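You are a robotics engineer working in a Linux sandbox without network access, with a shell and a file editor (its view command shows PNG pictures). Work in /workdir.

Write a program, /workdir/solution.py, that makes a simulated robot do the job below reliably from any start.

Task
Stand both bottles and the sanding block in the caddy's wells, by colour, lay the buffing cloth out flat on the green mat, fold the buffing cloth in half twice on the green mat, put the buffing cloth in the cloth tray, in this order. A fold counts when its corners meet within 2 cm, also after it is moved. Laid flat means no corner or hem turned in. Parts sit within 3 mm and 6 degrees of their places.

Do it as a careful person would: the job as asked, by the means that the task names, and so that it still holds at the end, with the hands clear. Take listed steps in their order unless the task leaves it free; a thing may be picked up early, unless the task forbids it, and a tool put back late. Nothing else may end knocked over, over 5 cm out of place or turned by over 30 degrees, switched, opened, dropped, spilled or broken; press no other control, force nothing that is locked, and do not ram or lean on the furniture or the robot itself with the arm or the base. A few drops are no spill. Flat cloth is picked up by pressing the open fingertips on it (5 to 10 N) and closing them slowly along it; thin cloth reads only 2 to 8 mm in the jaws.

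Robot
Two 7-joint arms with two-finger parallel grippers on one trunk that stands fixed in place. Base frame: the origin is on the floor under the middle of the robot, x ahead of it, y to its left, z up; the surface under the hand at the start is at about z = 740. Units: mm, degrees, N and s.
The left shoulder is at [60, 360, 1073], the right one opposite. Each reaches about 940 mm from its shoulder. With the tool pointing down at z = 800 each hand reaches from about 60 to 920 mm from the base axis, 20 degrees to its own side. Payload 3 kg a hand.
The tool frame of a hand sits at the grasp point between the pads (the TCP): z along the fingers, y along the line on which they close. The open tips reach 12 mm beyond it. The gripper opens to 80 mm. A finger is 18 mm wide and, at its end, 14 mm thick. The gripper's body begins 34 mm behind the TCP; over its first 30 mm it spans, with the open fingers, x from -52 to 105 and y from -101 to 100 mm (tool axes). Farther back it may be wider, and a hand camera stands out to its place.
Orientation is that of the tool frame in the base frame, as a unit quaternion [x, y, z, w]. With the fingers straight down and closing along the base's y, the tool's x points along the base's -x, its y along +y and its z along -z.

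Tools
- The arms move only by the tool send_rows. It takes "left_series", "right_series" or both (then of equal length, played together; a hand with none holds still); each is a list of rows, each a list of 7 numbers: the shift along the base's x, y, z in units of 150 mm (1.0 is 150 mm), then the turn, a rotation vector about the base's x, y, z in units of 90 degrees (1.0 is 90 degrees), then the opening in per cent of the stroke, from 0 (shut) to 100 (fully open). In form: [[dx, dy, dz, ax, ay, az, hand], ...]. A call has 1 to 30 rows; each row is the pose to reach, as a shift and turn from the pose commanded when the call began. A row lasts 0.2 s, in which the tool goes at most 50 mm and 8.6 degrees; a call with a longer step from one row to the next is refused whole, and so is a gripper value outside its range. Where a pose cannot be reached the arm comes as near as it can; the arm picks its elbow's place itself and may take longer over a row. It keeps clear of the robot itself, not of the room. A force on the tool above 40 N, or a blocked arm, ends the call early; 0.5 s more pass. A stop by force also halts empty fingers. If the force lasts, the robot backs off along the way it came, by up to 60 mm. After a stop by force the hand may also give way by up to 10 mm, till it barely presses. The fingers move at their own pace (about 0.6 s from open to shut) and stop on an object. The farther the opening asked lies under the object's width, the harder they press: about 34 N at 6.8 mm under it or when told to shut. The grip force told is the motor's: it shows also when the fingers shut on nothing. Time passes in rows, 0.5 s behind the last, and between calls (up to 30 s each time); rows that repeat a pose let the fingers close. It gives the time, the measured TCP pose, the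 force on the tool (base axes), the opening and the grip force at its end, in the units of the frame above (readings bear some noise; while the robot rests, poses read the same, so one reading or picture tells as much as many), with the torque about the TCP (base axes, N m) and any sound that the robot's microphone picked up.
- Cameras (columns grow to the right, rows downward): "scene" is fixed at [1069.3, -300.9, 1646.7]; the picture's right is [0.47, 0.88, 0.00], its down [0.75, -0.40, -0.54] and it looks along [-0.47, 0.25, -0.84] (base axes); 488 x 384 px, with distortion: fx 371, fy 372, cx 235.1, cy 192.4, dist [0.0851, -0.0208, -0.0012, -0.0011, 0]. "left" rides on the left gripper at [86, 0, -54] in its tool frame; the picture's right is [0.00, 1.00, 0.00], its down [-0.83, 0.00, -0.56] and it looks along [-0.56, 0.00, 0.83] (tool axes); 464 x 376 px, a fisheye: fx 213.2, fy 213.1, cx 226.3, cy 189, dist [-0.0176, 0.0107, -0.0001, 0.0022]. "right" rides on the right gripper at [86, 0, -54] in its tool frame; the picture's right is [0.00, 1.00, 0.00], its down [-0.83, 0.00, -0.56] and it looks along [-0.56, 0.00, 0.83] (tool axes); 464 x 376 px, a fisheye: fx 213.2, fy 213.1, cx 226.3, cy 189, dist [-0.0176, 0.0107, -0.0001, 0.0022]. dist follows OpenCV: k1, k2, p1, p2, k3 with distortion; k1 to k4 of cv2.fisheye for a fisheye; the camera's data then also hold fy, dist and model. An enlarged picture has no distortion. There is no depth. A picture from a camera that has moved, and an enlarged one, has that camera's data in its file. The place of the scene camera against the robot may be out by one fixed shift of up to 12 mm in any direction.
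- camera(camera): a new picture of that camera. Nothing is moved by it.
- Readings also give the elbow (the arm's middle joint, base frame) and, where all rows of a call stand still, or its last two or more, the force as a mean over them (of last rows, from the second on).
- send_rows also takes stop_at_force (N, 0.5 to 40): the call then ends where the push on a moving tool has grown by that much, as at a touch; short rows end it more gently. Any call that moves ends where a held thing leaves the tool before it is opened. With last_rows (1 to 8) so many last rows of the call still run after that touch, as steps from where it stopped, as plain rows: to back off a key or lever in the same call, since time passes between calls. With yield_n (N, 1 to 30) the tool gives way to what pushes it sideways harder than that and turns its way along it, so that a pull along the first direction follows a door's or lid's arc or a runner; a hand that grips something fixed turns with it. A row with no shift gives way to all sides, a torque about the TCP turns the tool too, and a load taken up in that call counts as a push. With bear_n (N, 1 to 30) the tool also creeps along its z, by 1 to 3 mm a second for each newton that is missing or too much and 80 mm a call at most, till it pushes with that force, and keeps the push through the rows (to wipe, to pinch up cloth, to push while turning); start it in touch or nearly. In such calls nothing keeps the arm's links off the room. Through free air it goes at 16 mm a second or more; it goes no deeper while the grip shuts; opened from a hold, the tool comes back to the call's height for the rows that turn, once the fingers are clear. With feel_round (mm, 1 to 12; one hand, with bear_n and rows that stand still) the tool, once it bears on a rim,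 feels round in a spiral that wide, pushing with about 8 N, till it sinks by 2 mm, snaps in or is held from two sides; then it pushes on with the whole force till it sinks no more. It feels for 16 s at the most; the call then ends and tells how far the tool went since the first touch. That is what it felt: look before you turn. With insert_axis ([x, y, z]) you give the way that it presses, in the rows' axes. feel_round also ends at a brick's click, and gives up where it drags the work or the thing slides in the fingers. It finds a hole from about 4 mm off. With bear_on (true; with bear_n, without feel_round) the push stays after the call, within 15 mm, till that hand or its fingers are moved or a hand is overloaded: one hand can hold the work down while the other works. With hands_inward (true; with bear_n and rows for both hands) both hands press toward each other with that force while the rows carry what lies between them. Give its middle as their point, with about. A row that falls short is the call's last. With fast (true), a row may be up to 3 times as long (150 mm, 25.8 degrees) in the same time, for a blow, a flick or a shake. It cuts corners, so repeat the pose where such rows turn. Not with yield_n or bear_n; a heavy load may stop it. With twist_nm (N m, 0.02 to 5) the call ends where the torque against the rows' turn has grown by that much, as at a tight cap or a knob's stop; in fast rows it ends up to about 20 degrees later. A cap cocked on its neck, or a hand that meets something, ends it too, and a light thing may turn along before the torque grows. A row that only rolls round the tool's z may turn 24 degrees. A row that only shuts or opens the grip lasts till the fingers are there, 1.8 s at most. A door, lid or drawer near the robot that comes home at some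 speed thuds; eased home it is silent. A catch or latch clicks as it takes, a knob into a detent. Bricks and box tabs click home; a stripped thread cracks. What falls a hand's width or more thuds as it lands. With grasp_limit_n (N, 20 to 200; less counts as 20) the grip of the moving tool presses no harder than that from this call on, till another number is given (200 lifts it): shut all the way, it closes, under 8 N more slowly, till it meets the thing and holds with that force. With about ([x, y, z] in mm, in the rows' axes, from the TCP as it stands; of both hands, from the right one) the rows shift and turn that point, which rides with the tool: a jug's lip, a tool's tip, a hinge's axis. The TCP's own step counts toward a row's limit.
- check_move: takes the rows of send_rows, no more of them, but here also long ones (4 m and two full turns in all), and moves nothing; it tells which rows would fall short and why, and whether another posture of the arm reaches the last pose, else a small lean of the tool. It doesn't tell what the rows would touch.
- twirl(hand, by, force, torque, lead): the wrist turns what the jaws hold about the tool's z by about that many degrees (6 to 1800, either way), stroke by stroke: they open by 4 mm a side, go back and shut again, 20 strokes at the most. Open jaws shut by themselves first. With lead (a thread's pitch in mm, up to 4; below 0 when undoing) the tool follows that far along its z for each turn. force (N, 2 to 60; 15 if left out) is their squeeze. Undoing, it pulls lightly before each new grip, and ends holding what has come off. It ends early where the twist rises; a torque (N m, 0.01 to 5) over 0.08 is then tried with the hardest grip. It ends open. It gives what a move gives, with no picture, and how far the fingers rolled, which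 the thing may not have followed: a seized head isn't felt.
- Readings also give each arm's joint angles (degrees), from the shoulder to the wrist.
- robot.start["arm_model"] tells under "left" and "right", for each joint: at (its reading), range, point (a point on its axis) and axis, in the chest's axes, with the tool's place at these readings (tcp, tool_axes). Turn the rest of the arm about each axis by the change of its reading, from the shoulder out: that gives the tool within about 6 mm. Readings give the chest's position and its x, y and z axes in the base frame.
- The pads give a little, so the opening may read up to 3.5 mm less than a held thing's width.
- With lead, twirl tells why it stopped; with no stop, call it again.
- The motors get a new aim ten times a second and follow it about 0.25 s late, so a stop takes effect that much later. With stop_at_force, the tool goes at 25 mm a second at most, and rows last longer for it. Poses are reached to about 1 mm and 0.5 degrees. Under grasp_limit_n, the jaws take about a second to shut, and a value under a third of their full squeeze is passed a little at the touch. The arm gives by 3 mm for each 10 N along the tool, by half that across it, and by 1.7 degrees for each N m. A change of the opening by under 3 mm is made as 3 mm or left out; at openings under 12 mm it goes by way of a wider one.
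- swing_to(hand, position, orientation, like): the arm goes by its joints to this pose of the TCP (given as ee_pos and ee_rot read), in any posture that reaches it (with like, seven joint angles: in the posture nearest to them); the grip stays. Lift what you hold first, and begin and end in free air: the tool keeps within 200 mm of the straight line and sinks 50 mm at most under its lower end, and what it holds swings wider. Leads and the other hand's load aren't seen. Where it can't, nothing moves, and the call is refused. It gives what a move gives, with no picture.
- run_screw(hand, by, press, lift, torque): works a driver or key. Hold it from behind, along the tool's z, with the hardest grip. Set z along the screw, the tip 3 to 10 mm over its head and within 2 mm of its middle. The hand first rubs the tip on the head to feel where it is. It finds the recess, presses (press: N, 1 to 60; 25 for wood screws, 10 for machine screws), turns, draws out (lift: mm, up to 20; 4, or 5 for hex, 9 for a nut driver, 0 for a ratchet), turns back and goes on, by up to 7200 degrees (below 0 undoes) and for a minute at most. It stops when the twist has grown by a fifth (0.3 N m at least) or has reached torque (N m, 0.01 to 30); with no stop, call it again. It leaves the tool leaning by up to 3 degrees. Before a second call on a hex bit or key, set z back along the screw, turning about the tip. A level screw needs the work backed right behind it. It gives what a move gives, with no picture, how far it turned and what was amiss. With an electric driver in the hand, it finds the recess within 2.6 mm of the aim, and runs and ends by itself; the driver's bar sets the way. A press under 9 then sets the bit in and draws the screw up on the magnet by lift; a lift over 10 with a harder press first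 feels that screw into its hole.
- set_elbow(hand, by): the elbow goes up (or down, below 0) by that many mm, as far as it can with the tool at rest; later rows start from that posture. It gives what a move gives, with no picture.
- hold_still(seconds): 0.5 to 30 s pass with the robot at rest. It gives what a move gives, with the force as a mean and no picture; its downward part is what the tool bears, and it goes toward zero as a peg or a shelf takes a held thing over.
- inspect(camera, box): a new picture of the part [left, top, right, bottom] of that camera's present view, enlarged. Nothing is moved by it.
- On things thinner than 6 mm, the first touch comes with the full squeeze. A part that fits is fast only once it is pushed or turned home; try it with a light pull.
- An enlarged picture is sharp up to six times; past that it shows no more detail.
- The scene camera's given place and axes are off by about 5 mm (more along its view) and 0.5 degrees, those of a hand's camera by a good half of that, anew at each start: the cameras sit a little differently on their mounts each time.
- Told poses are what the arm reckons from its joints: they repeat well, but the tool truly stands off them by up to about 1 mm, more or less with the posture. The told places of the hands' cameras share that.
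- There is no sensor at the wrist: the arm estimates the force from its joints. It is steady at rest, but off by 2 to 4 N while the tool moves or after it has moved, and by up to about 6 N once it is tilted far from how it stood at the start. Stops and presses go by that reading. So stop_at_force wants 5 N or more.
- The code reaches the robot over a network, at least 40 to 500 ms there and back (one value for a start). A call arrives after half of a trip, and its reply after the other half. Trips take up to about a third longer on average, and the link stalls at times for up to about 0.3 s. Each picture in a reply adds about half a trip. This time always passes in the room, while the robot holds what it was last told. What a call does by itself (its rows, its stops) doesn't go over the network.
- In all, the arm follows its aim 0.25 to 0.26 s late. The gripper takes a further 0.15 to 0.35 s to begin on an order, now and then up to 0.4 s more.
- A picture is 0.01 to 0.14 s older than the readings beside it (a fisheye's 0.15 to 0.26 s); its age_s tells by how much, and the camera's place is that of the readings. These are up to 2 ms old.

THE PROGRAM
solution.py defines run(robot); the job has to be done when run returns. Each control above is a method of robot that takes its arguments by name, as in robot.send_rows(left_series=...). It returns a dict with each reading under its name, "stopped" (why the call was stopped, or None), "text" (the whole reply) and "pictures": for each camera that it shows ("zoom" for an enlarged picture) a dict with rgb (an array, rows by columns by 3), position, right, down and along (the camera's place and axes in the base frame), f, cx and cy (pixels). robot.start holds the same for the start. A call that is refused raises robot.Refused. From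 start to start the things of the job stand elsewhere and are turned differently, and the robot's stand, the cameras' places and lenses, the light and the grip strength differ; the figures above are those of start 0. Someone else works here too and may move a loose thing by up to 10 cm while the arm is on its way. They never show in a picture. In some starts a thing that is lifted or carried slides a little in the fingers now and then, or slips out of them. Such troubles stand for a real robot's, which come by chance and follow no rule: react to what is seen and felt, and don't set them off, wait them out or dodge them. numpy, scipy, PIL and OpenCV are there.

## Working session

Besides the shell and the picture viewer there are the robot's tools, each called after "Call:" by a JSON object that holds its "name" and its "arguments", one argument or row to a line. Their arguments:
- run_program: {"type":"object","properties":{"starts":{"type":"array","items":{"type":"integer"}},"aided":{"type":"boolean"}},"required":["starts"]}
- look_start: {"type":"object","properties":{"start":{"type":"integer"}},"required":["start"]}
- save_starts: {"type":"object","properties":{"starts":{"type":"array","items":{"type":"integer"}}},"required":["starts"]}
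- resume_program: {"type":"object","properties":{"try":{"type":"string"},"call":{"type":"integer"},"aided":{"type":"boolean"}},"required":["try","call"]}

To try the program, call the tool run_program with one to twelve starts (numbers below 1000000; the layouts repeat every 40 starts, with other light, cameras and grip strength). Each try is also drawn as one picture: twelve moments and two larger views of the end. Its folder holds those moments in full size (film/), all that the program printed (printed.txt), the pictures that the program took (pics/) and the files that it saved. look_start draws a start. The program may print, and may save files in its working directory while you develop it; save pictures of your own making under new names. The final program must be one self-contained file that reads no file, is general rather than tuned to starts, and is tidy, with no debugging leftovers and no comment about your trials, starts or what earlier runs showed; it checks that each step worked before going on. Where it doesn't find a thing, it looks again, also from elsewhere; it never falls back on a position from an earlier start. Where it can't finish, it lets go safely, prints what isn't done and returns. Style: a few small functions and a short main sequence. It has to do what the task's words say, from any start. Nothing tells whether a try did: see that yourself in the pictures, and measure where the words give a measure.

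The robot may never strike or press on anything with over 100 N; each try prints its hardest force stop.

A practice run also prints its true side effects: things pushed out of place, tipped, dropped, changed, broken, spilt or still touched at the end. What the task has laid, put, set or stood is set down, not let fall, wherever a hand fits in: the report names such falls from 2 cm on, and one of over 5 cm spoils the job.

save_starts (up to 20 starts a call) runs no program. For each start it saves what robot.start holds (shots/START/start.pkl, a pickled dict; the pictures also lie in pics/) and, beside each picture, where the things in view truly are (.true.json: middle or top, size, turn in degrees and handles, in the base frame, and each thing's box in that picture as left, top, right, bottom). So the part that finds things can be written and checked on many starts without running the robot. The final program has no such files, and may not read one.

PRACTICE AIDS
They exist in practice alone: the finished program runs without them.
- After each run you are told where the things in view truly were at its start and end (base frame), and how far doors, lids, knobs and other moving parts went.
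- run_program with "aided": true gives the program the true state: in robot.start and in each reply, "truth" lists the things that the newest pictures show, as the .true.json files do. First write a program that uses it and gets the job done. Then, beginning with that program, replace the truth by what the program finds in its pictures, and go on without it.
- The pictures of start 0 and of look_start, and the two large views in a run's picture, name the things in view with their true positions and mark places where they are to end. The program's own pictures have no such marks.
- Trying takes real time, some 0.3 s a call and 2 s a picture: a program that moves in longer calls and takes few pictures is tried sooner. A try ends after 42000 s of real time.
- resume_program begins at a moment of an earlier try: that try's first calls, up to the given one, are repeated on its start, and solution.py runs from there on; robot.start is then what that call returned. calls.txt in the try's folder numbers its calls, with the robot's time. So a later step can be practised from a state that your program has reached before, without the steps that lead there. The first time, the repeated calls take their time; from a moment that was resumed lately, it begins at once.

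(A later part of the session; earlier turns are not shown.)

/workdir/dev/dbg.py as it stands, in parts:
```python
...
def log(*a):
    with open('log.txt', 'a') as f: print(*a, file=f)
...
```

Call:
{"name": "run_program", "arguments": {
  "starts": [40,41,42,43,44,45,46,47,48,49,50,52],
  "aided": true
}}

```text
start 40: the program ran to its end; ended at 3192 s after 1189 calls; force stops 18, the hardest at 85 N; side effects: none; picture: runs/152_start40/film.png
truly, at the start (base frame, mm): polish bottle middle [852.0, -316.0, 790.0], turned -155.0 degrees; sealant bottle middle [525.0, -319.0, 786.0], turned 58.0 degrees; sanding block middle [676.0, -437.0, 763.0], turned -91.0 degrees; buffing cloth middle [568.0, 45.0, 763.0], its own corners [[608.0, -19.0, 743.0], [663.0, 52.0, 767.0], [519.0, 28.0, 743.0], [504.0, -41.0, 753.0]], 22% lying open; green mat top [609.0, -15.0, 742.0], turned 90.0 degrees; cloth tray top [691.0, 353.0, 744.0], turned 73.0 degrees; polishing caddy middle [680.0, -285.0, 754.0], turned -180.0 degrees; right lamp cluster middle [485.0, -601.0, 804.0], turned 90.0 degrees; red plug middle [583.0, -530.0, 746.0], turned 90.0 degrees; red plug middle [583.0, -580.0, 746.0], turned 90.0 degrees; red test lead middle [702.0, -555.0, 742.0]; blue plug middle [583.0, -630.0, 746.0], turned 90.0 degrees
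truly, at the end (base frame, mm): polish bottle middle [743.0, -285.0, 798.0], turned -47.0 degrees; sealant bottle middle [683.0, -285.0, 794.0], turned 29.0 degrees; sanding block middle [622.0, -284.0, 771.0], turned 0.0 degrees; buffing cloth middle [561.0, -2.0, 745.0], its own corners [[536.0, -192.0, 758.0], [363.0, 26.0, 745.0], [590.0, 205.0, 746.0], [734.0, -30.0, 778.0]], 95% lying open; green mat top [609.0, -15.0, 742.0], turned 90.0 degrees; cloth tray top [911.0, -84.0, 745.0], turned -134.0 degrees; right lamp cluster middle [485.0, -601.0, 804.0], turned 90.0 degrees
The job is not done: time

start 41: the program ran to its end; ended at 2517 s after 1066 calls; force stops 3, the hardest at 60 N; side effects: none; picture: runs/152_start41/film.png
truly, at the start (base frame, mm): polish bottle middle [469.0, 362.0, 790.0], turned 165.0 degrees; sealant bottle middle [713.0, 391.0, 786.0], turned 54.0 degrees; sanding block middle [623.0, 385.0, 763.0], turned 14.0 degrees; buffing cloth middle [671.0, 63.0, 763.0], its own corners [[608.0, 92.0, 746.0], [598.0, 2.0, 760.0], [725.0, 95.0, 743.0], [688.0, 166.0, 743.0]], 23% lying open; green mat top [676.0, 39.0, 742.0], turned -90.0 degrees; cloth tray top [654.0, -304.0, 744.0], turned -100.0 degrees; polishing caddy middle [609.0, 310.0, 754.0], turned 0.0 degrees; red test lead middle [590.0, 580.0, 742.0]; red plug middle [709.0, 554.0, 746.0], turned -90.0 degrees; red plug middle [709.0, 604.0, 746.0], turned -90.0 degrees; cloth tray middle [654.0, -304.0, 752.0], turned -100.0 degrees; right lamp cluster middle [807.0, 623.0, 804.0], turned -90.0 degrees; blue test lead middle [591.0, 680.0, 742.0]; blue plug middle [709.0, 654.0, 746.0], turned -90.0 degrees; blue plug middle [710.0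, 704.0, 746.0], turned -90.0 degrees
truly, at the end (base frame, mm): polish bottle middle [546.0, 311.0, 798.0], turned -175.0 degrees; sealant bottle middle [604.0, 310.0, 794.0], turned 86.0 degrees; sanding block middle [666.0, 310.0, 771.0], turned 0.0 degrees; buffing cloth middle [651.0, -303.0, 752.0], its own corners [[565.0, -226.0, 752.0], [619.0, -227.0, 765.0], [662.0, -217.0, 761.0], [593.0, -237.0, 747.0]], 29% lying open; green mat top [676.0, 39.0, 742.0], turned -90.0 degrees; cloth tray top [654.0, -304.0, 744.0], turned -100.0 degrees

start 42: the program ran to its end; ended at 2878 s after 1170 calls; force stops 7, the hardest at 54 N; side effects: none; picture: runs/152_start42/film.png
truly, at the start (base frame, mm): polish bottle middle [721.0, -370.0, 790.0], turned 135.0 degrees; sealant bottle middle [567.0, -362.0, 786.0], turned -12.0 degrees; sanding block middle [612.0, -292.0, 763.0], turned 175.0 degrees; buffing cloth middle [644.0, 59.0, 766.0], its own corners [[698.0, 51.0, 743.0], [709.0, 138.0, 757.0], [622.0, 4.0, 762.0], [640.0, -50.0, 743.0]], 21% lying open; green mat top [634.0, 75.0, 742.0], turned 92.0 degrees; cloth tray top [601.0, 428.0, 744.0], turned 91.0 degrees; right lamp cluster middle [525.0, -513.0, 804.0], turned 92.0 degrees; red plug middle [621.0, -441.0, 746.0], turned 92.0 degrees; polishing caddy middle [711.0, -193.0, 754.0], turned -178.0 degrees; red plug middle [622.0, -491.0, 746.0], turned 92.0 degrees; cloth tray middle [601.0, 428.0, 752.0], turned 91.0 degrees; blue plug middle [624.0, -540.0, 746.0], turned 92.0 degrees; red test lead middle [740.0, -462.0, 742.0]; blue plug middle [625.0, -590.0, 746.0], turned 92.0 degrees
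truly, at the end (base frame, mm): polish bottle middle [773.0, -191.0, 798.0], turned 147.0 degrees; sealant bottle middle [716.0, -194.0, 794.0], turned 84.0 degrees; sanding block middle [654.0, -195.0, 771.0], turned -178.0 degrees; buffing cloth middle [590.0, 417.0, 750.0], its own corners [[672.0, 382.0, 745.0], [658.0, 338.0, 745.0], [631.0, 330.0, 770.0], [645.0, 346.0, 760.0]], 29% lying open; green mat top [634.0, 75.0, 742.0], turned 92.0 degrees; cloth tray top [601.0, 428.0, 744.0], turned 91.0 degrees; right lamp cluster middle [525.0, -513.0, 804.0], turned 92.0 degrees; wiring chart middle [367.0, -723.0, 930.0], turned 92.0 degrees

start 43: the program ran to its end; ended at 373 s after 182 calls; force stops 0; side effects: none; picture: runs/152_start43/film.png
truly, at the start (base frame, mm): polish bottle middle [803.0, -377.0, 790.0], turned 156.0 degrees; sealant bottle middle [525.0, -371.0, 786.0], turned -92.0 degrees; sanding block middle [627.0, -382.0, 763.0], turned -106.0 degrees; buffing cloth middle [662.0, -13.0, 762.0], its own corners [[716.0, -37.0, 743.0], [752.0, 25.0, 758.0], [599.0, -42.0, 743.0], [603.0, -103.0, 747.0]], 23% lying open; green mat top [650.0, -18.0, 742.0], turned 93.0 degrees; cloth tray top [747.0, 351.0, 744.0], turned 92.0 degrees; wiring chart middle [407.0, -824.0, 930.0], turned 93.0 degrees; right lamp cluster middle [559.0, -609.0, 804.0], turned 93.0 degrees; breakout box middle [562.0, -815.0, 786.0], turned 93.0 degrees; cloth tray middle [747.0, 351.0, 752.0], turned 92.0 degrees; blue plug middle [662.0, -683.0, 746.0], turned 93.0 degrees; blue plug middle [659.0, -634.0, 746.0], turned 93.0 degrees; red plug middle [656.0, -584.0, 746.0], turned 93.0 degrees
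truly, at the end (base frame, mm): polish bottle middle [798.0, -281.0, 798.0], turned 160.0 degrees; sealant bottle middle [715.0, -337.0, 768.0], turned -81.0 degrees; sanding block middle [679.0, -286.0, 771.0], turned -177.0 degrees; buffing cloth middle [662.0, -13.0, 762.0], its own corners [[716.0, -37.0, 743.0], [752.0, 25.0, 758.0], [599.0, -42.0, 743.0], [603.0, -103.0, 747.0]], 23% lying open; green mat top [650.0, -18.0, 742.0], turned 93.0 degrees; cloth tray top [747.0, 351.0, 744.0], turned 92.0 degrees; right lamp cluster middle [559.0, -609.0, 804.0], turned 93.0 degrees
The job is not done: not in the caddy: sealant bottle

start 44: the program ran to its end; ended at 2629 s after 991 calls; force stops 1, the hardest at 40 N; side effects: none; picture: runs/152_start44/film.png
truly, at the start (base frame, mm): polish bottle middle [500.0, 271.0, 790.0], turned -180.0 degrees; sealant bottle middle [717.0, 332.0, 786.0], turned 171.0 degrees; sanding block middle [834.0, 325.0, 763.0], turned 152.0 degrees; buffing cloth middle [665.0, 28.0, 765.0], its own corners [[630.0, 94.0, 743.0], [582.0, 19.0, 763.0], [744.0, 19.0, 743.0], [751.0, 83.0, 754.0]], 23% lying open; green mat top [695.0, -17.0, 742.0], turned -94.0 degrees; cloth tray top [596.0, -376.0, 744.0], turned -103.0 degrees; blue test lead middle [651.0, 629.0, 742.0]; cloth tray middle [596.0, -376.0, 752.0], turned -103.0 degrees; red test lead middle [644.0, 529.0, 742.0]
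truly, at the end (base frame, mm): polish bottle middle [583.0, 263.0, 798.0], turned -164.0 degrees; sealant bottle middle [641.0, 257.0, 794.0], turned 168.0 degrees; sanding block middle [703.0, 254.0, 771.0], turned -4.0 degrees; buffing cloth middle [603.0, -383.0, 750.0], its own corners [[698.0, -353.0, 745.0], [680.0, -331.0, 750.0], [675.0, -318.0, 745.0], [688.0, -330.0, 745.0]], 27% lying open; green mat top [695.0, -17.0, 742.0], turned -94.0 degrees; cloth tray top [596.0, -376.0, 744.0], turned -103.0 degrees

start 45: the program ran to its end; ended at 2755 s after 1191 calls; force stops 3, the hardest at 67 N; side effects: none; picture: runs/152_start45/film.png
truly, at the start (base frame, mm): polish bottle middle [763.0, -383.0, 790.0], turned -50.0 degrees; sealant bottle middle [537.0, -292.0, 786.0], turned -34.0 degrees; sanding block middle [659.0, -336.0, 763.0], turned -30.0 degrees; buffing cloth middle [646.0, 117.0, 762.0], its own corners [[696.0, 48.0, 743.0], [738.0, 115.0, 757.0], [568.0, 120.0, 743.0], [608.0, 59.0, 754.0]], 24% lying open; green mat top [686.0, 50.0, 742.0], turned 86.0 degrees; cloth tray top [773.0, 383.0, 744.0], turned 80.0 degrees; left lamp cluster middle [488.0, -933.0, 804.0], turned 86.0 degrees; wiring chart middle [339.0, -717.0, 930.0], turned 86.0 degrees; breakout box middle [494.0, -728.0, 786.0], turned 86.0 degrees; green plug middle [606.0, -661.0, 746.0], turned 86.0 degrees; blue plug middle [610.0, -611.0, 746.0], turned 86.0 degrees; right lamp cluster middle [518.0, -525.0, 804.0], turned 86.0 degrees; cloth tray middle [773.0, 383.0, 752.0], turned 80.0 degrees; blue plug middle [613.0, -562.0, 746.0], turned 86.0 degrees; blue test lead middle [730.0, -595.0, 742.0]; red plug middle [617.0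, -512.0, 746.0], turned 86.0 degrees
truly, at the end (base frame, mm): polish bottle middle [798.0, -230.0, 798.0], turned -64.0 degrees; sealant bottle middle [740.0, -225.0, 794.0], turned -108.0 degrees; sanding block middle [678.0, -221.0, 771.0], turned -4.0 degrees; buffing cloth middle [778.0, 383.0, 754.0], its own corners [[669.0, 385.0, 774.0], [768.0, 291.0, 745.0], [707.0, 338.0, 745.0], [681.0, 375.0, 766.0]], 30% lying open; green mat top [686.0, 50.0, 742.0], turned 86.0 degrees; cloth tray top [773.0, 383.0, 744.0], turned 80.0 degrees; right lamp cluster middle [518.0, -525.0, 804.0], turned 86.0 degrees; wiring chart middle [339.0, -717.0, 930.0], turned 86.0 degrees

start 46: the program ran to its end; ended at 2292 s after 916 calls; force stops 0; side effects: none; picture: runs/152_start46/film.png
truly, at the start (base frame, mm): polish bottle middle [523.0, 111.0, 790.0], turned 143.0 degrees; sealant bottle middle [874.0, 12.0, 786.0], turned 113.0 degrees; sanding block middle [604.0, 213.0, 763.0], turned -174.0 degrees; buffing cloth middle [796.0, -281.0, 759.0], its own corners [[747.0, -244.0, 743.0], [695.0, -300.0, 768.0], [840.0, -295.0, 743.0], [838.0, -186.0, 743.0]], 27% lying open; green mat top [748.0, -235.0, 742.0], turned -104.0 degrees; cloth tray top [692.0, -598.0, 744.0], turned -119.0 degrees; polishing caddy middle [744.0, 44.0, 754.0], turned -14.0 degrees
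truly, at the end (base frame, mm): polish bottle middle [683.0, 59.0, 798.0], turned 171.0 degrees; sealant bottle middle [740.0, 45.0, 794.0], turned -175.0 degrees; sanding block middle [799.0, 31.0, 771.0], turned -13.0 degrees; buffing cloth middle [622.0, -201.0, 745.0], its own corners [[776.0, -100.0, 756.0], [706.0, -374.0, 757.0], [442.0, -303.0, 741.0], [525.0, -30.0, 741.0]], 92% lying open; green mat top [748.0, -235.0, 742.0], turned -104.0 degrees; cloth tray top [692.0, -598.0, 744.0], turned -119.0 degrees
The job is not done: time

start 47: the program ran to its end; ended at 2651 s after 1097 calls; force stops 1, the hardest at 40 N; side effects: none; picture: runs/152_start47/film.png
truly, at the start (base frame, mm): polish bottle middle [906.0, -380.0, 790.0], turned 58.0 degrees; sealant bottle middle [674.0, -316.0, 786.0], turned 119.0 degrees; sanding block middle [645.0, -245.0, 763.0], turned -7.0 degrees; buffing cloth middle [686.0, 74.0, 761.0], its own corners [[751.0, 56.0, 743.0], [772.0, 138.0, 759.0], [653.0, 61.0, 759.0], [629.0, -25.0, 752.0]], 23% lying open; green mat top [705.0, 66.0, 742.0], turned 96.0 degrees; cloth tray top [700.0, 440.0, 744.0], turned 76.0 degrees; wiring chart middle [498.0, -750.0, 930.0], turned 96.0 degrees; right lamp cluster middle [640.0, -529.0, 804.0], turned 96.0 degrees; breakout box middle [652.0, -734.0, 786.0], turned 96.0 degrees; cloth tray middle [700.0, 440.0, 752.0], turned 76.0 degrees
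truly, at the end (base frame, mm): polish bottle middle [865.0, -190.0, 798.0], turned 72.0 degrees; sealant bottle middle [806.0, -195.0, 794.0], turned 91.0 degrees; sanding block middle [744.0, -202.0, 771.0], turned 6.0 degrees; buffing cloth middle [700.0, 441.0, 750.0], its own corners [[769.0, 381.0, 745.0], [755.0, 368.0, 745.0], [738.0, 345.0, 749.0], [740.0, 358.0, 745.0]], 28% lying open; green mat top [705.0, 66.0, 742.0], turned 96.0 degrees; cloth tray top [700.0, 440.0, 744.0], turned 76.0 degrees; wiring chart middle [498.0, -750.0, 930.0], turned 96.0 degrees; right lamp cluster middle [640.0, -529.0, 804.0], turned 96.0 degrees

start 48: the program ran to its end; ended at 2722 s after 1078 calls; force stops 0; side effects: none; picture: runs/152_start48/film.png
truly, at the start (base frame, mm): polish bottle middle [382.0, 305.0, 790.0], turned 10.0 degrees; sealant bottle middle [747.0, 486.0, 786.0], turned 31.0 degrees; sanding block middle [571.0, 453.0, 763.0], turned -23.0 degrees; buffing cloth middle [795.0, 211.0, 761.0], its own corners [[737.0, 230.0, 743.0], [708.0, 159.0, 754.0], [852.0, 227.0, 746.0], [837.0, 322.0, 754.0]], 24% lying open; green mat top [728.0, 127.0, 742.0], turned -80.0 degrees; cloth tray top [667.0, -244.0, 744.0], turned -74.0 degrees; cloth tray middle [667.0, -244.0, 752.0], turned -74.0 degrees; polishing caddy middle [614.0, 381.0, 754.0], turned 10.0 degrees; red test lead middle [548.0, 644.0, 742.0]
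truly, at the end (base frame, mm): polish bottle middle [553.0, 372.0, 798.0], turned 58.0 degrees; sealant bottle middle [609.0, 381.0, 794.0], turned 65.0 degrees; sanding block middle [671.0, 392.0, 771.0], turned 10.0 degrees; buffing cloth middle [664.0, 96.0, 748.0], its own corners [[553.0, 73.0, 748.0], [568.0, 80.0, 745.0], [580.0, 118.0, 743.0], [586.0, 112.0, 752.0]], 29% lying open; green mat top [728.0, 127.0, 742.0], turned -80.0 degrees; cloth tray top [667.0, -244.0, 744.0], turned -74.0 degrees
The job is not done: time

start 49: the program ran to its end; ended at 3202 s after 1353 calls; force stops 2, the hardest at 63 N; side effects: none; picture: runs/152_start49/film.png
truly, at the start (base frame, mm): polish bottle middle [442.0, 392.0, 790.0], turned 20.0 degrees; sealant bottle middle [741.0, 475.0, 786.0], turned -79.0 degrees; sanding block middle [531.0, 467.0, 763.0], turned 99.0 degrees; buffing cloth middle [697.0, 166.0, 764.0], its own corners [[642.0, 178.0, 743.0], [634.0, 95.0, 753.0], [737.0, 210.0, 743.0], [690.0, 286.0, 751.0]], 21% lying open; green mat top [695.0, 104.0, 742.0], turned -82.0 degrees; cloth tray top [690.0, -249.0, 744.0], turned -79.0 degrees; polishing caddy middle [587.0, 362.0, 754.0], turned 8.0 degrees; red test lead middle [529.0, 626.0, 742.0]; red plug middle [650.0, 618.0, 746.0], turned -82.0 degrees
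truly, at the end (base frame, mm): polish bottle middle [525.0, 353.0, 798.0], turned 21.0 degrees; sealant bottle middle [583.0, 362.0, 794.0], turned -58.0 degrees; sanding block middle [645.0, 370.0, 771.0], turned -172.0 degrees; buffing cloth middle [674.0, 81.0, 748.0], its own corners [[727.0, -57.0, 756.0], [572.0, 117.0, 744.0], [512.0, 121.0, 743.0], [742.0, -53.0, 743.0]], 47% lying open; green mat top [695.0, 104.0, 742.0], turned -82.0 degrees; cloth tray top [690.0, -249.0, 744.0], turned -79.0 degrees
The job is not done: time

start 50: the program ran to its end; ended at 3075 s after 1253 calls; force stops 4, the hardest at 53 N; side effects: none; picture: runs/152_start50/film.png
truly, at the start (base frame, mm): polish bottle middle [723.0, -358.0, 790.0], turned -23.0 degrees; sealant bottle middle [512.0, -224.0, 786.0], turned -68.0 degrees; sanding block middle [518.0, -330.0, 763.0], turned 68.0 degrees; buffing cloth middle [532.0, 72.0, 763.0], its own corners [[583.0, 62.0, 743.0], [606.0, 138.0, 762.0], [506.0, 39.0, 754.0], [528.0, -27.0, 746.0]], 21% lying open; green mat top [627.0, 96.0, 742.0], turned 87.0 degrees; cloth tray top [695.0, 418.0, 744.0], turned 85.0 degrees; right lamp cluster middle [466.0, -481.0, 804.0], turned 87.0 degrees; red plug middle [568.0, -417.0, 746.0], turned 87.0 degrees; polishing caddy middle [680.0, -178.0, 754.0], turned 177.0 degrees; red plug middle [565.0, -467.0, 746.0], turned 87.0 degrees; cloth tray middle [695.0, 418.0, 752.0], turned 85.0 degrees; red test lead middle [685.0, -449.0, 742.0]; blue plug middle [562.0, -517.0, 746.0], turned 87.0 degrees; blue plug middle [559.0, -566.0, 746.0], turned 87.0 degrees
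truly, at the end (base frame, mm): polish bottle middle [742.0, -182.0, 798.0], turned -44.0 degrees; sealant bottle middle [685.0, -178.0, 794.0], turned -80.0 degrees; sanding block middle [622.0, -175.0, 771.0], turned 176.0 degrees; buffing cloth middle [613.0, 198.0, 762.0], its own corners [[509.0, 122.0, 757.0], [592.0, 276.0, 743.0], [590.0, 299.0, 743.0], [727.0, 113.0, 755.0]], 38% lying open; green mat top [627.0, 96.0, 742.0], turned 87.0 degrees; cloth tray top [695.0, 418.0, 744.0], turned 85.0 degrees; right lamp cluster middle [466.0, -481.0, 804.0], turned 87.0 degrees; wiring chart middle [290.0, -675.0, 930.0], turned 87.0 degrees
The job is not done: time

start 52: the program ran to its end; ended at 3825 s after 1549 calls; force stops 2, the hardest at 58 N; side effects: none; picture: runs/152_start52/film.png
truly, at the start (base frame, mm): polish bottle middle [434.0, 390.0, 790.0], turned -80.0 degrees; sealant bottle middle [597.0, 360.0, 786.0], turned -23.0 degrees; sanding block middle [666.0, 415.0, 763.0], turned 30.0 degrees; buffing cloth middle [685.0, 35.0, 764.0], its own corners [[624.0, 109.0, 743.0], [599.0, 32.0, 760.0], [769.0, 46.0, 743.0], [734.0, 107.0, 764.0]], 22% lying open; green mat top [680.0, 2.0, 742.0], turned -88.0 degrees; cloth tray top [650.0, -344.0, 744.0], turned -91.0 degrees; polishing caddy middle [600.0, 270.0, 754.0], turned 2.0 degrees; red test lead middle [570.0, 539.0, 742.0]; red plug middle [690.0, 518.0, 746.0], turned -88.0 degrees; red plug middle [688.0, 568.0, 746.0], turned -88.0 degrees; right lamp cluster middle [785.0, 591.0, 804.0], turned -88.0 degrees; blue plug middle [686.0, 618.0, 746.0], turned -88.0 degrees; blue test lead middle [567.0, 639.0, 742.0]; cloth tray middle [650.0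, -344.0, 752.0], turned -91.0 degrees; blue plug middle [685.0, 668.0, 746.0], turned -88.0 degrees; green plug middle [683.0, 718.0, 746.0], turned -88.0 degrees
truly, at the end (base frame, mm): polish bottle middle [538.0, 268.0, 798.0], turned -54.0 degrees; sealant bottle middle [596.0, 270.0, 794.0], turned 11.0 degrees; sanding block middle [658.0, 272.0, 771.0], turned 2.0 degrees; buffing cloth middle [629.0, -1.0, 746.0], its own corners [[494.0, 85.0, 743.0], [672.0, -153.0, 743.0], [649.0, -160.0, 757.0], [493.0, 78.0, 756.0]], 50% lying open; green mat top [680.0, 2.0, 742.0], turned -88.0 degrees; cloth tray top [650.0, -344.0, 744.0], turned -91.0 degrees
The job is not done: time
```

```bash
cd /workdir; for s in 40 41 42 44 45 46 47 48 49 50 52; do echo "== $s"; grep -E 'RESULT (flat|strip|square|tray|tow|FAILED|clamp|plan )' runs/152_start$s/log.txt | sed -e 's/RESULT //' -e 's/ | given.*@/ @/' -e 's/ real.*//' | cut -c1-90 | tr '\n' ';' ; echo; done
```

```text
== 40
flat [293. 294.] 4 6 0.97 755.0 call 372;plan 65 10 1;stripB -21,14,0  @ 398;stripB -1,11,0  @ 407;stripA 4,-0,16  @ 412;stripA -14,16,4  @ 421;clamp [2.6, 2.2] @ 442;square -26,52,0 -57,97,0 -58,12,0 =112/112 @ 454;tow 75 left [0, 20, 23, 9, -26] 292 @ 459;FAILED the cloth is not folded in half;FAILED the cloth does not lie flat;
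== 41
flat [290. 296.] 6 8 0.96 757.0 call 159;plan 56 40 -1;FAILED the cloth was not pinched;flat [289. 295.] 7 11 0.95 756.0 call 217;plan 56 40 -1;stripA 8,-28,0  @ 250;stripA 6,15,0  @ 259;stripA 3,28,0  @ 268;stripA 1,31,0  @ 277;stripB 6,6,0  @ 282;stripB 15,-4,0  @ 291;clamp [3.4, 2.7] @ 310;FAILED the cloth is not folded in half;flat [294. 295.] 7 5 0.97 759.0 call 475;plan 56 40 -1;FAILED the cloth was not pinched;flat [293. 295.] 8 6 0.96 760.0 call 942;plan 56 40 -1;stripA -34,-7,-10  @ 977;stripA -30,27,-3  @ 986;stripB -33,27,11  @ 991;stripB -17,29,12  @ 1000;clamp [2.7, 3.8] @ 1024;square -24,32,19 -27,56,5 -38,34,-1 =62/62 @ 1036;tow 134 right [0, -71, -89, -83, -46] 367 @ 1044;tray -17,41,4 -26,94,-9 -32,65,-14 =97/98 @ 1064;
== 42
flat [288. 295.] 6 10 0.96 756.0 call 198;plan 34 20 1;FAILED the cloth was not pinched;flat [290. 294.] 10 8 0.97 757.0 call 431;plan 34 20 1;stripB -2,9,-5  @ 459;stripA -10,-5,28  @ 464;stripA -27,-3,10  @ 476;FAILED the crease was not pinched;flat [290. 293.] 11 7 0.95 767.0 call 1043;plan 34 20 1;stripB 12,-25,9  @ 1072;stripB 22,-13,14  @ 1081;stripB 11,2,18  @ 1090;stripA 26,2,20  @ 1095;stripA 6,32,12  @ 1106;clamp [3.1, 3.1] @ 1133;square -12,16,11 9,-5,-10 24,-44,-10 =69/73 @ 1144;tow 76 left [0, 2, 10, 32, 73] 248 @ 1148;tray -12,17,10 14,7,-15 23,-38,-15 =66/71 @ 1168;
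== 44
flat [294. 301.] 8 5 0.98 759.0 call 364;plan 137 40 -1;stripA 12,-4,12  @ 391;stripA 10,14,14  @ 400;stripB -2,16,0  @ 405;clamp [2.6, 2.6] @ 429;square -12,25,-6 13,-8,-6 29,-32,-6 =70/70 @ 441;tow 140 right [0, -50, -75, -96, -131] 412 @ 446;tray -18,27,1 22,19,-1 34,-20,-1 =70/70 @ 466;FAILED again;flat [294. 297.] 8 5 0.98 760.0 call 862;plan 137 40 -1;stripA 13,-4,9  @ 895;stripA -5,-18,10  @ 904;stripA -1,-11,11  @ 913;stripB -2,20,2  @ 918;stripB 8,16,0  @ 927;clamp [2.3, 3.8] @ 946;square -12,14,0 0,-13,0 22,-18,0 =46/46 @ 958;tow 145 right [0, -54, -79, -100, -136] 409 @ 963;tray -8,11,-5 7,3,-5 23,-17,-5 =42/42 @ 990;
== 45
flat [292. 293.] 7 6 0.96 753.0 call 207;plan 200 20 1;stripB -20,35,9  @ 231;stripB -6,15,10  @ 240;stripA 0,9,0  @ 245;stripA -15,2,0  @ 254;clamp [8.6, 3.6] @ 274;square -26,28,7 3,15,-5 -6,18,-3 =38/39 @ 286;tow 46 left [0, 5, 2, -10, -31] 259 @ 290;tray -30,29,5 3,23,-7 -7,26,-5 =42/42 @ 310;FAILED again;flat [294. 295.] 7 4 0.96 756.0 call 560;plan 200 20 1;stripB -24,35,9  @ 588;stripB -5,20,4  @ 597;stripA -5,-2,0  @ 602;stripA -19,6,0  @ 611;clamp [2.4, 7.4] @ 629;square -39,31,-15 -14,-32,-24 -1,-2,-3 =67/68 @ 641;tow 45 left [0, 4, 1, -11, -33] 267 @ 645;tray -35,34,-19 -7,-20,-17 -2,3,0 =61/61 @ 663;FAILED again;flat [291. 294.] 13 9 0.94 757.0 call 1092;plan 200 20 1;stripB -1,-3,9  @ 1122;stripB -6,24,14  @ 1131;stripA -28,72,-9  @ 1136;clamp [2.4, 1.4] @ 1156;square -30,52,22 -34,70,17 -24,-53,0 =123/124 @ 1168;tow 47 left [0, 1, -4, -18, -40] 263 @ 1172;tray -18,41,21 -20,57,29 8,-77,0 =137/140 @ 1190;
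== 46
FAILED the cloth does not lie flat;
== 47
flat [291. 294.] 7 7 0.96 757.0 call 250;plan 154 0 1;stripB 22,17,-6  @ 277;stripA 7,16,0  @ 282;stripA -0,25,-1  @ 291;clamp [0.0, 0.0] @ 314;FAILED the cloth was not folded;flat [291. 295.] 9 7 0.94 758.0 call 994;plan 154 0 1;stripB 17,-2,13  @ 1021;stripB 10,17,-2  @ 1030;stripA 14,-3,10  @ 1035;stripA 7,14,7  @ 1044;clamp [2.8, 2.8] @ 1063;square -2,43,-1 -13,18,0 14,-8,0 =54/54 @ 1075;tow 77 left [0, 7, 18, 39, 76] 292 @ 1079;tray -9,27,4 -11,14,0 10,-17,0 =48/48 @ 1095;
== 48
flat [295. 296.] 9 6 0.96 757.0 call 320;plan 35 30 -1;stripA -6,4,7  @ 352;stripB -13,-0,16  @ 357;stripB 5,-7,14  @ 366;clamp [2.2, 2.6] @ 384;square -32,-5,18 -46,-16,0 -6,-41,9 =49/49 @ 395;tow 126 right [0, -59, -86, -100, -116] 411 @ 403;tow 127 right [0, -59, -86, -100, -116] 411 @ 409;tow 126 right [0, -59, -86, -100, -116] 411 @ 416;FAILED the cloth was not put in the tray;flat [290. 293.] 10 8 0.95 757.0 call 740;plan 35 30 -1;FAILED the cloth was not pinched;flat [291. 293.] 8 6 0.95 753.0 call 973;plan 35 30 -1;stripA 13,48,-4  @ 1001;stripA 4,31,-1  @ 1010;stripB 9,44,-9  @ 1015;stripB 13,38,-7  @ 1024;clamp [1.9, 2.6] @ 1042;square 1,51,-4 -6,36,-7 8,-1,-9 =52/53 @ 1054;tow 141 right [0, -64, -91, -105, -121] 431 @ 1061;tow 141 right [0, -64, -91, -105, -121] 431 @ 1067;tow 141 right [0, -64, -91, -105, -121] 431 @ 1074;FAILED the cloth was not put in the tray;
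== 49
flat [291. 295.] 8 7 0.96 758.0 call 297;plan 32 40 -1;stripB -21,-9,1  @ 323;stripB -26,-35,-12  @ 332;stripB -28,-71,-11  @ 341;stripB -26,-91,6  @ 350;stripB -25,-92,6  @ 354;stripB -26,-92,8  @ 363;stripB -28,-91,7  @ 372;stripB -30,-91,6  @ 381;clamp [0.0, 0.0] @ 409;FAILED the cloth was not folded;flat [288. 295.] 7 5 0.96 758.0 call 1260;plan 32 40 -1;stripA -1,-279,13  @ 1288;stripA -1,-279,13  @ 1297;stripA -1,-279,13  @ 1306;stripA -1,-279,13  @ 1315;stripA 9,-279,13  @ 1319;stripA 5,-279,13  @ 1328;stripA -0,-279,13  @ 1337;stripA -0,-279,13  @ 1346;FAILED the crease was not pinched;
== 50
flat [289. 295.] 12 8 0.97 752.0 call 204;plan 37 20 1;stripB -3,-1,2  @ 231;stripB 1,22,4  @ 240;stripA 0,21,-4  @ 245;stripA -0,14,-3  @ 257;clamp [2.2, 3.4] @ 277;square -5,15,1 -14,23,-5 -8,2,-5 =27/28 @ 288;tow 41 left [0, 9, 10, 0, -19] 243 @ 293;tray -2,20,1 -9,44,-3 -4,16,-4 =45/45 @ 313;FAILED again;flat [295. 295.] 10 7 0.97 755.0 call 531;plan 37 20 1;stripB -20,30,3  @ 568;stripB -3,10,3  @ 577;stripA 6,16,7  @ 582;stripA -14,1,7  @ 594;clamp [2.6, 0.0] @ 618;FAILED the cloth was not folded;flat [293. 294.] 7 4 0.96 755.0 call 1236;plan 37 20 1;FAILED the cloth was not pinched;
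== 52
flat [294. 297.] 5 5 0.98 754.0 call 186;plan 62 40 -1;stripA 2,-13,5  @ 211;stripA 1,21,2  @ 220;stripB -5,15,8  @ 225;stripB 1,-11,4  @ 234;clamp [0.0, 0.0] @ 251;FAILED the cloth was not folded;flat [294. 294.] 6 7 0.96 758.0 call 331;plan 62 40 -1;FAILED the cloth was not pinched;flat [292. 295.] 5 7 0.95 755.0 call 473;plan 62 40 -1;stripA -11,-14,10  @ 502;stripA -16,12,5  @ 511;stripB -15,8,5  @ 516;stripB 0,-1,6  @ 525;clamp [2.5, 2.1] @ 547;FAILED the cloth is not folded in half;flat [294. 295.] 7 5 0.95 760.0 call 922;plan 62 40 -1;stripA 29,-1,19  @ 948;stripA 14,26,17  @ 957;stripA -3,28,17  @ 966;stripB -23,38,0  @ 971;stripB -10,14,9  @ 980;stripB 10,-15,7  @ 989;clamp [0.0, 0.0] @ 1015;FAILED the cloth was not folded;flat [290. 293.] 10 7 0.94 759.0 call 1478;plan 62 40 -1;stripA 0,-36,17  @ 1503;stripA 3,-9,23  @ 1512;stripA 3,25,16  @ 1521;stripB -14,-23,8  @ 1526;stripB -4,13,10  @ 1535;FAILED the crease was not pinched;
```

```bash
cd /workdir; cat dev/vz.py | head -50; cat dev/mont.py; for d in runs/123_start*; do echo -n "$d: "; grep -E 'RESULT (DONE|FAILED)' $d/log.txt | sed -e 's/RESULT //' -e 's/ real.*//' -e 's/the cloth//' | grep -v again | cut -c1-40 | tr '\n' ';' ; echo; done
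```

```text
import sys,pickle,glob,os;sys.path.insert(0,'dev')
from mont import mont
for _f in 'a_core b_see d1_clothsee'.split(): exec(open(f'src/{_f}.py').read())
ims=[];L=[];H=int(os.environ.get('HALF',185));N=int(os.environ.get('N',480))
for f in sys.argv[1:]:
    if f.endswith('png'):
        im=cv2.imread(f); ims.append(cv2.resize(im,None,fx=N/max(im.shape),fy=N/max(im.shape))); L.append(f[14:-4]); continue
    cam,t,c,m=pickle.load(open(f,'rb'))[:4]
    v=ClothView(Plan(cam,c,260,744),Rect(*m)); p=Plan(cam,v.centre,H,744,2*H/N)
    g=p.rgb[:,:,1].astype(float); mk=cloth_mask(p,Rect(*m)); med=np.median(g[mk]); im=p.rgb[:,:,::-1].copy()
    e=np.clip((cv2.GaussianBlur(g,(0,0),1)/med-1)*330+150,0,255).astype(np.uint8); im[mk]=e[mk][:,None]
    for k in (t['own_corners'] if t else []):
        k=np.array(k); kk=cam['position']+(k-cam['position'])*(744-cam['position'][2])/(k[2]-cam['position'][2])
        o=tuple(((kk[:2]-p.origin)/p.grain).astype(int).tolist()); cv2.circle(im,o,3,(255,0,255),1); cv2.putText(im,f'{k[2]-743:.0f}',(o[0]+6,o[1]+4),0,0.4,(0,0,255),1)
    ims.append(im); L.append(f[5:8]+f[14:-4])
mont(ims,'dev/m1.png',int(os.environ.get('COLS',4)),1,L)
import sys,cv2,numpy as np
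def mont(files,out,cols,scale=1.0,labels=None):
    ims=[]
    for i,f in enumerate(files):
        im=cv2.imread(f) if isinstance(f,str) else f
        if scale!=1: im=cv2.resize(im,None,fx=scale,fy=scale,interpolation=cv2.INTER_CUBIC if scale>1 else cv2.INTER_AREA)
        else: im=im.copy()
        l=labels[i] if labels else (f[-28:] if isinstance(f,str) else str(i))
        cv2.putText(im,l,(3,14),0,0.45,(0,0,0),3);cv2.putText(im,l,(3,14),0,0.45,(255,255,255),1)
        ims.append(im)
    h=max(i.shape[0] for i in ims);w=max(i.shape[1] for i in ims)
    rows=(len(ims)+cols-1)//cols
    M=np.zeros((rows*h,cols*w,3),np.uint8)
    for i,im in enumerate(ims):
        M[(i//cols)*h:(i//cols)*h+im.shape[0],(i%cols)*w:(i%cols)*w+im.shape[1]]=im
    cv2.imwrite(out,M)
if __name__=='__main__':
    mont(sys.argv[4:],sys.argv[1],int(sys.argv[2]),float(sys.argv[3]))
runs/123_start0: DONE (28, 28);DONE (53, 59);
runs/123_start1: DONE (30, 31);FAILED  does not lie flat;
runs/123_start13: DONE (30, 30);FAILED the tray was not found;FAILED the tray was not found;FAILED the tray was not found;FAILED the tray was not found;FAILED the tray was not found;FAILED the tray was not found;FAILED the tray was not found;FAILED the tray was not found;FAILED the tray was not found;FAILED the tray was not found;FAILED the tray was not found;
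runs/123_start14: DONE (20, 20);DONE (53, 54);
runs/123_start15: DONE (28, 29);FAILED  does not lie flat;
runs/123_start16: DONE (10, 17);DONE (184, 185);
runs/123_start18: DONE (21, 23);DONE (45, 45);
runs/123_start3: DONE (20, 20);DONE (30, 31);FAILED the tray was not found;FAILED the tray was not found;FAILED the tray was not found;FAILED the tray was not found;FAILED the tray was not found;FAILED the tray was not found;FAILED the tray was not found;FAILED the tray was not found;FAILED the tray was not found;FAILED the tray was not found;
runs/123_start5: DONE (23, 24);DONE (16, 21);FAILED the tray was not found;FAILED the tray was not found;FAILED the tray was not found;FAILED the tray was not found;FAILED the tray was not found;FAILED the tray was not found;FAILED the tray was not found;FAILED the tray was not found;FAILED the tray was not found;DONE (28, 31);
runs/123_start6: FAILED the first fold was not made;FAILED  does not lie flat;
runs/123_start7: DONE (24, 25);DONE (26, 28);FAILED the tray was not found;FAILED the tray was not found;FAILED the tray was not found;FAILED the tray was not found;FAILED the tray was not found;FAILED the tray was not found;FAILED the tray was not found;FAILED the tray was not found;FAILED the tray was not found;FAILED the tray was not found;
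runs/123_start9: DONE (53, 53);
```

```bash
cd /workdir; python3 - <<'EOF' > dev/l1.txt
import re,glob
for s in (40,41,42,44,45,47,48,49,50,52):
    L=open(f'runs/152_start{s}/log.txt').read().split('\n'); on=False
    for l in L:
        if l.startswith('RESULT plan '): on=True
        m=re.match(r'(d\d+_s) ',l)
        if m and on: print(f'runs/152_start{s}/{m.group(1)}.pkl'); on=False
        if 'FAILED' in l: on=False
EOF
wc -l dev/l1.txt; COLS=5 N=300 HALF=200 python3 dev/vz.py $(head -20 dev/l1.txt); grep -A16 'RESULT plan ' runs/152_start45/log.txt | head -40 | cut -c1-150;  grep -B14 'not pinched' runs/152_start41/log.txt | head -16 | cut -c1-150
```

```text
22 dev/l1.txt
RESULT plan 200 20 1
  pressed [(1.7, 7.8, -0.03), (1.6, 5.9, 0.02)]
  level left -0.09
  level right 0.29
  shut [2.6, 2.2] call 218
d23_s t 515.6 call 225 [79.7, 79.4] [[511, 200, 743], [573, -84, 754], [612, -95, 745], [514, 183, 743]] 0.54
  quad [[572, -104], [731, -58], [648, 230], [508, 197]] [155. 304.] 13.6 9.8
RESULT shape [155. 304.] 14 10 call 225
settle left [28.3, -36.6, -28.3, 131.1, -16.5, 82.6, 7.4] -> [-9.6, -31.8, 0.6, 132.2, 0.1, 79.4, -9.1] 2.6 None
RESULT stripB -20,35,9  | given -1,41 seen 0,0,2(39) 1,-0,2(68) -22,35,5(72) @ 231
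RESULT pair [ 29. -14.] 0
  nudge [ 29. -14.] 2.5 1.3 4.0
RESULT stripB -6,15,10  | given -2,43 seen -8,21,10(32) 1,16,15(-16) -11,17,6(88) @ 240
RESULT pair [ 7. -6.] 0
RESULT apart 10.8
RESULT stripA 0,9,0  | given -15,3 seen -1,8,0(42) -0,8,0(55) 0,9,0(94) @ 245
RESULT pair [ 2. 16.] 0
--
RESULT plan 200 20 1
  pressed [(1.8, 5.9, -0.14), (1.6, 6.9, -0.21)]
  level left -0.33
  level right -0.61
  level right -0.68
  level right 0.27
  shut [2.4, 2.6] call 575
d47_s t 1343.2 call 582 [79.2, 79.2] [[612, -93, 743], [573, -76, 752], [529, 211, 743], [518, 186, 743]] 0.52
  quad [[570, -98], [727, -61], [656, 233], [516, 205]] [152. 304.] 18.0 14.8
RESULT shape [152. 304.] 18 15 call 582
settle left [21.2, -35.1, -23.4, 131.7, -13.2, 81.3, 4.0] -> [-9.6, -31.6, 0.5, 131.9, 0.3, 79.7, -9.2] 1.6 None
RESULT stripB -24,35,9  | given -4,42 seen -1,2,4(37) 0,1,4(76) -26,35,11(87) @ 588
RESULT pair [ 18. -18.] 0
  nudge [ 18. -18.] 2.7 1.3 3.8
RESULT stripB -5,20,4  | given -4,42 seen -0,1,1(39) -0,-1,1(59) -6,22,6(91) @ 597
RESULT pair [ 2. -1.] 0
RESULT apart 6.8
--
RESULT plan 200 20 1
  pressed [(1.7, 7.8, -0.15), (1.8, 8.8, -0.27)]
  level left -0.51
  level left -0.51
d18_topc t 342.0 call 159 [77.7, 79.8] [[533, 196, 743], [821, 172, 756], [814, -97, 743], [521, -101, 743]] 0.96
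  quad [[516, -103], [805, -106], [820, 186], [530, 196]] [290. 296.] 5.8 7.9
  quad [[516, -103], [805, -106], [820, 186], [530, 196]] [290. 296.] 5.8 7.9
RESULT flat [290. 296.] 6 8 0.96 757.0 call 159 real 389
RESULT plan 56 40 -1
settle left [16.6, -33.9, -19.8, 131.7, -10.9, 80.8, 1.4] -> [-9.6, -31.8, 0.7, 132.3, 0.2, 79.2, -9.3] 1.7 None
  STOP call 164 stopped in row 7 (left hand): the force on the tool changed by as much as was asked; the commanded pose now lies on the row's line, as
  STOP call 165 stopped in row 7 (right hand): the force on the tool changed by as much as was asked; the commanded pose now lies on the row's line, a
  pressed [(1.9, 6.1, 0.05), (2.1, 7.8, -0.39)]
  level left 0.16
  level right -1.09
  level right 0.17
  STOP call 172 stopped in row 3 (left hand): the held thing left the tool; the commanded pose is now the measured one
  shut [0.0, 0.0] call 174
RESULT FAILED the cloth was not pinched real 443
--
```

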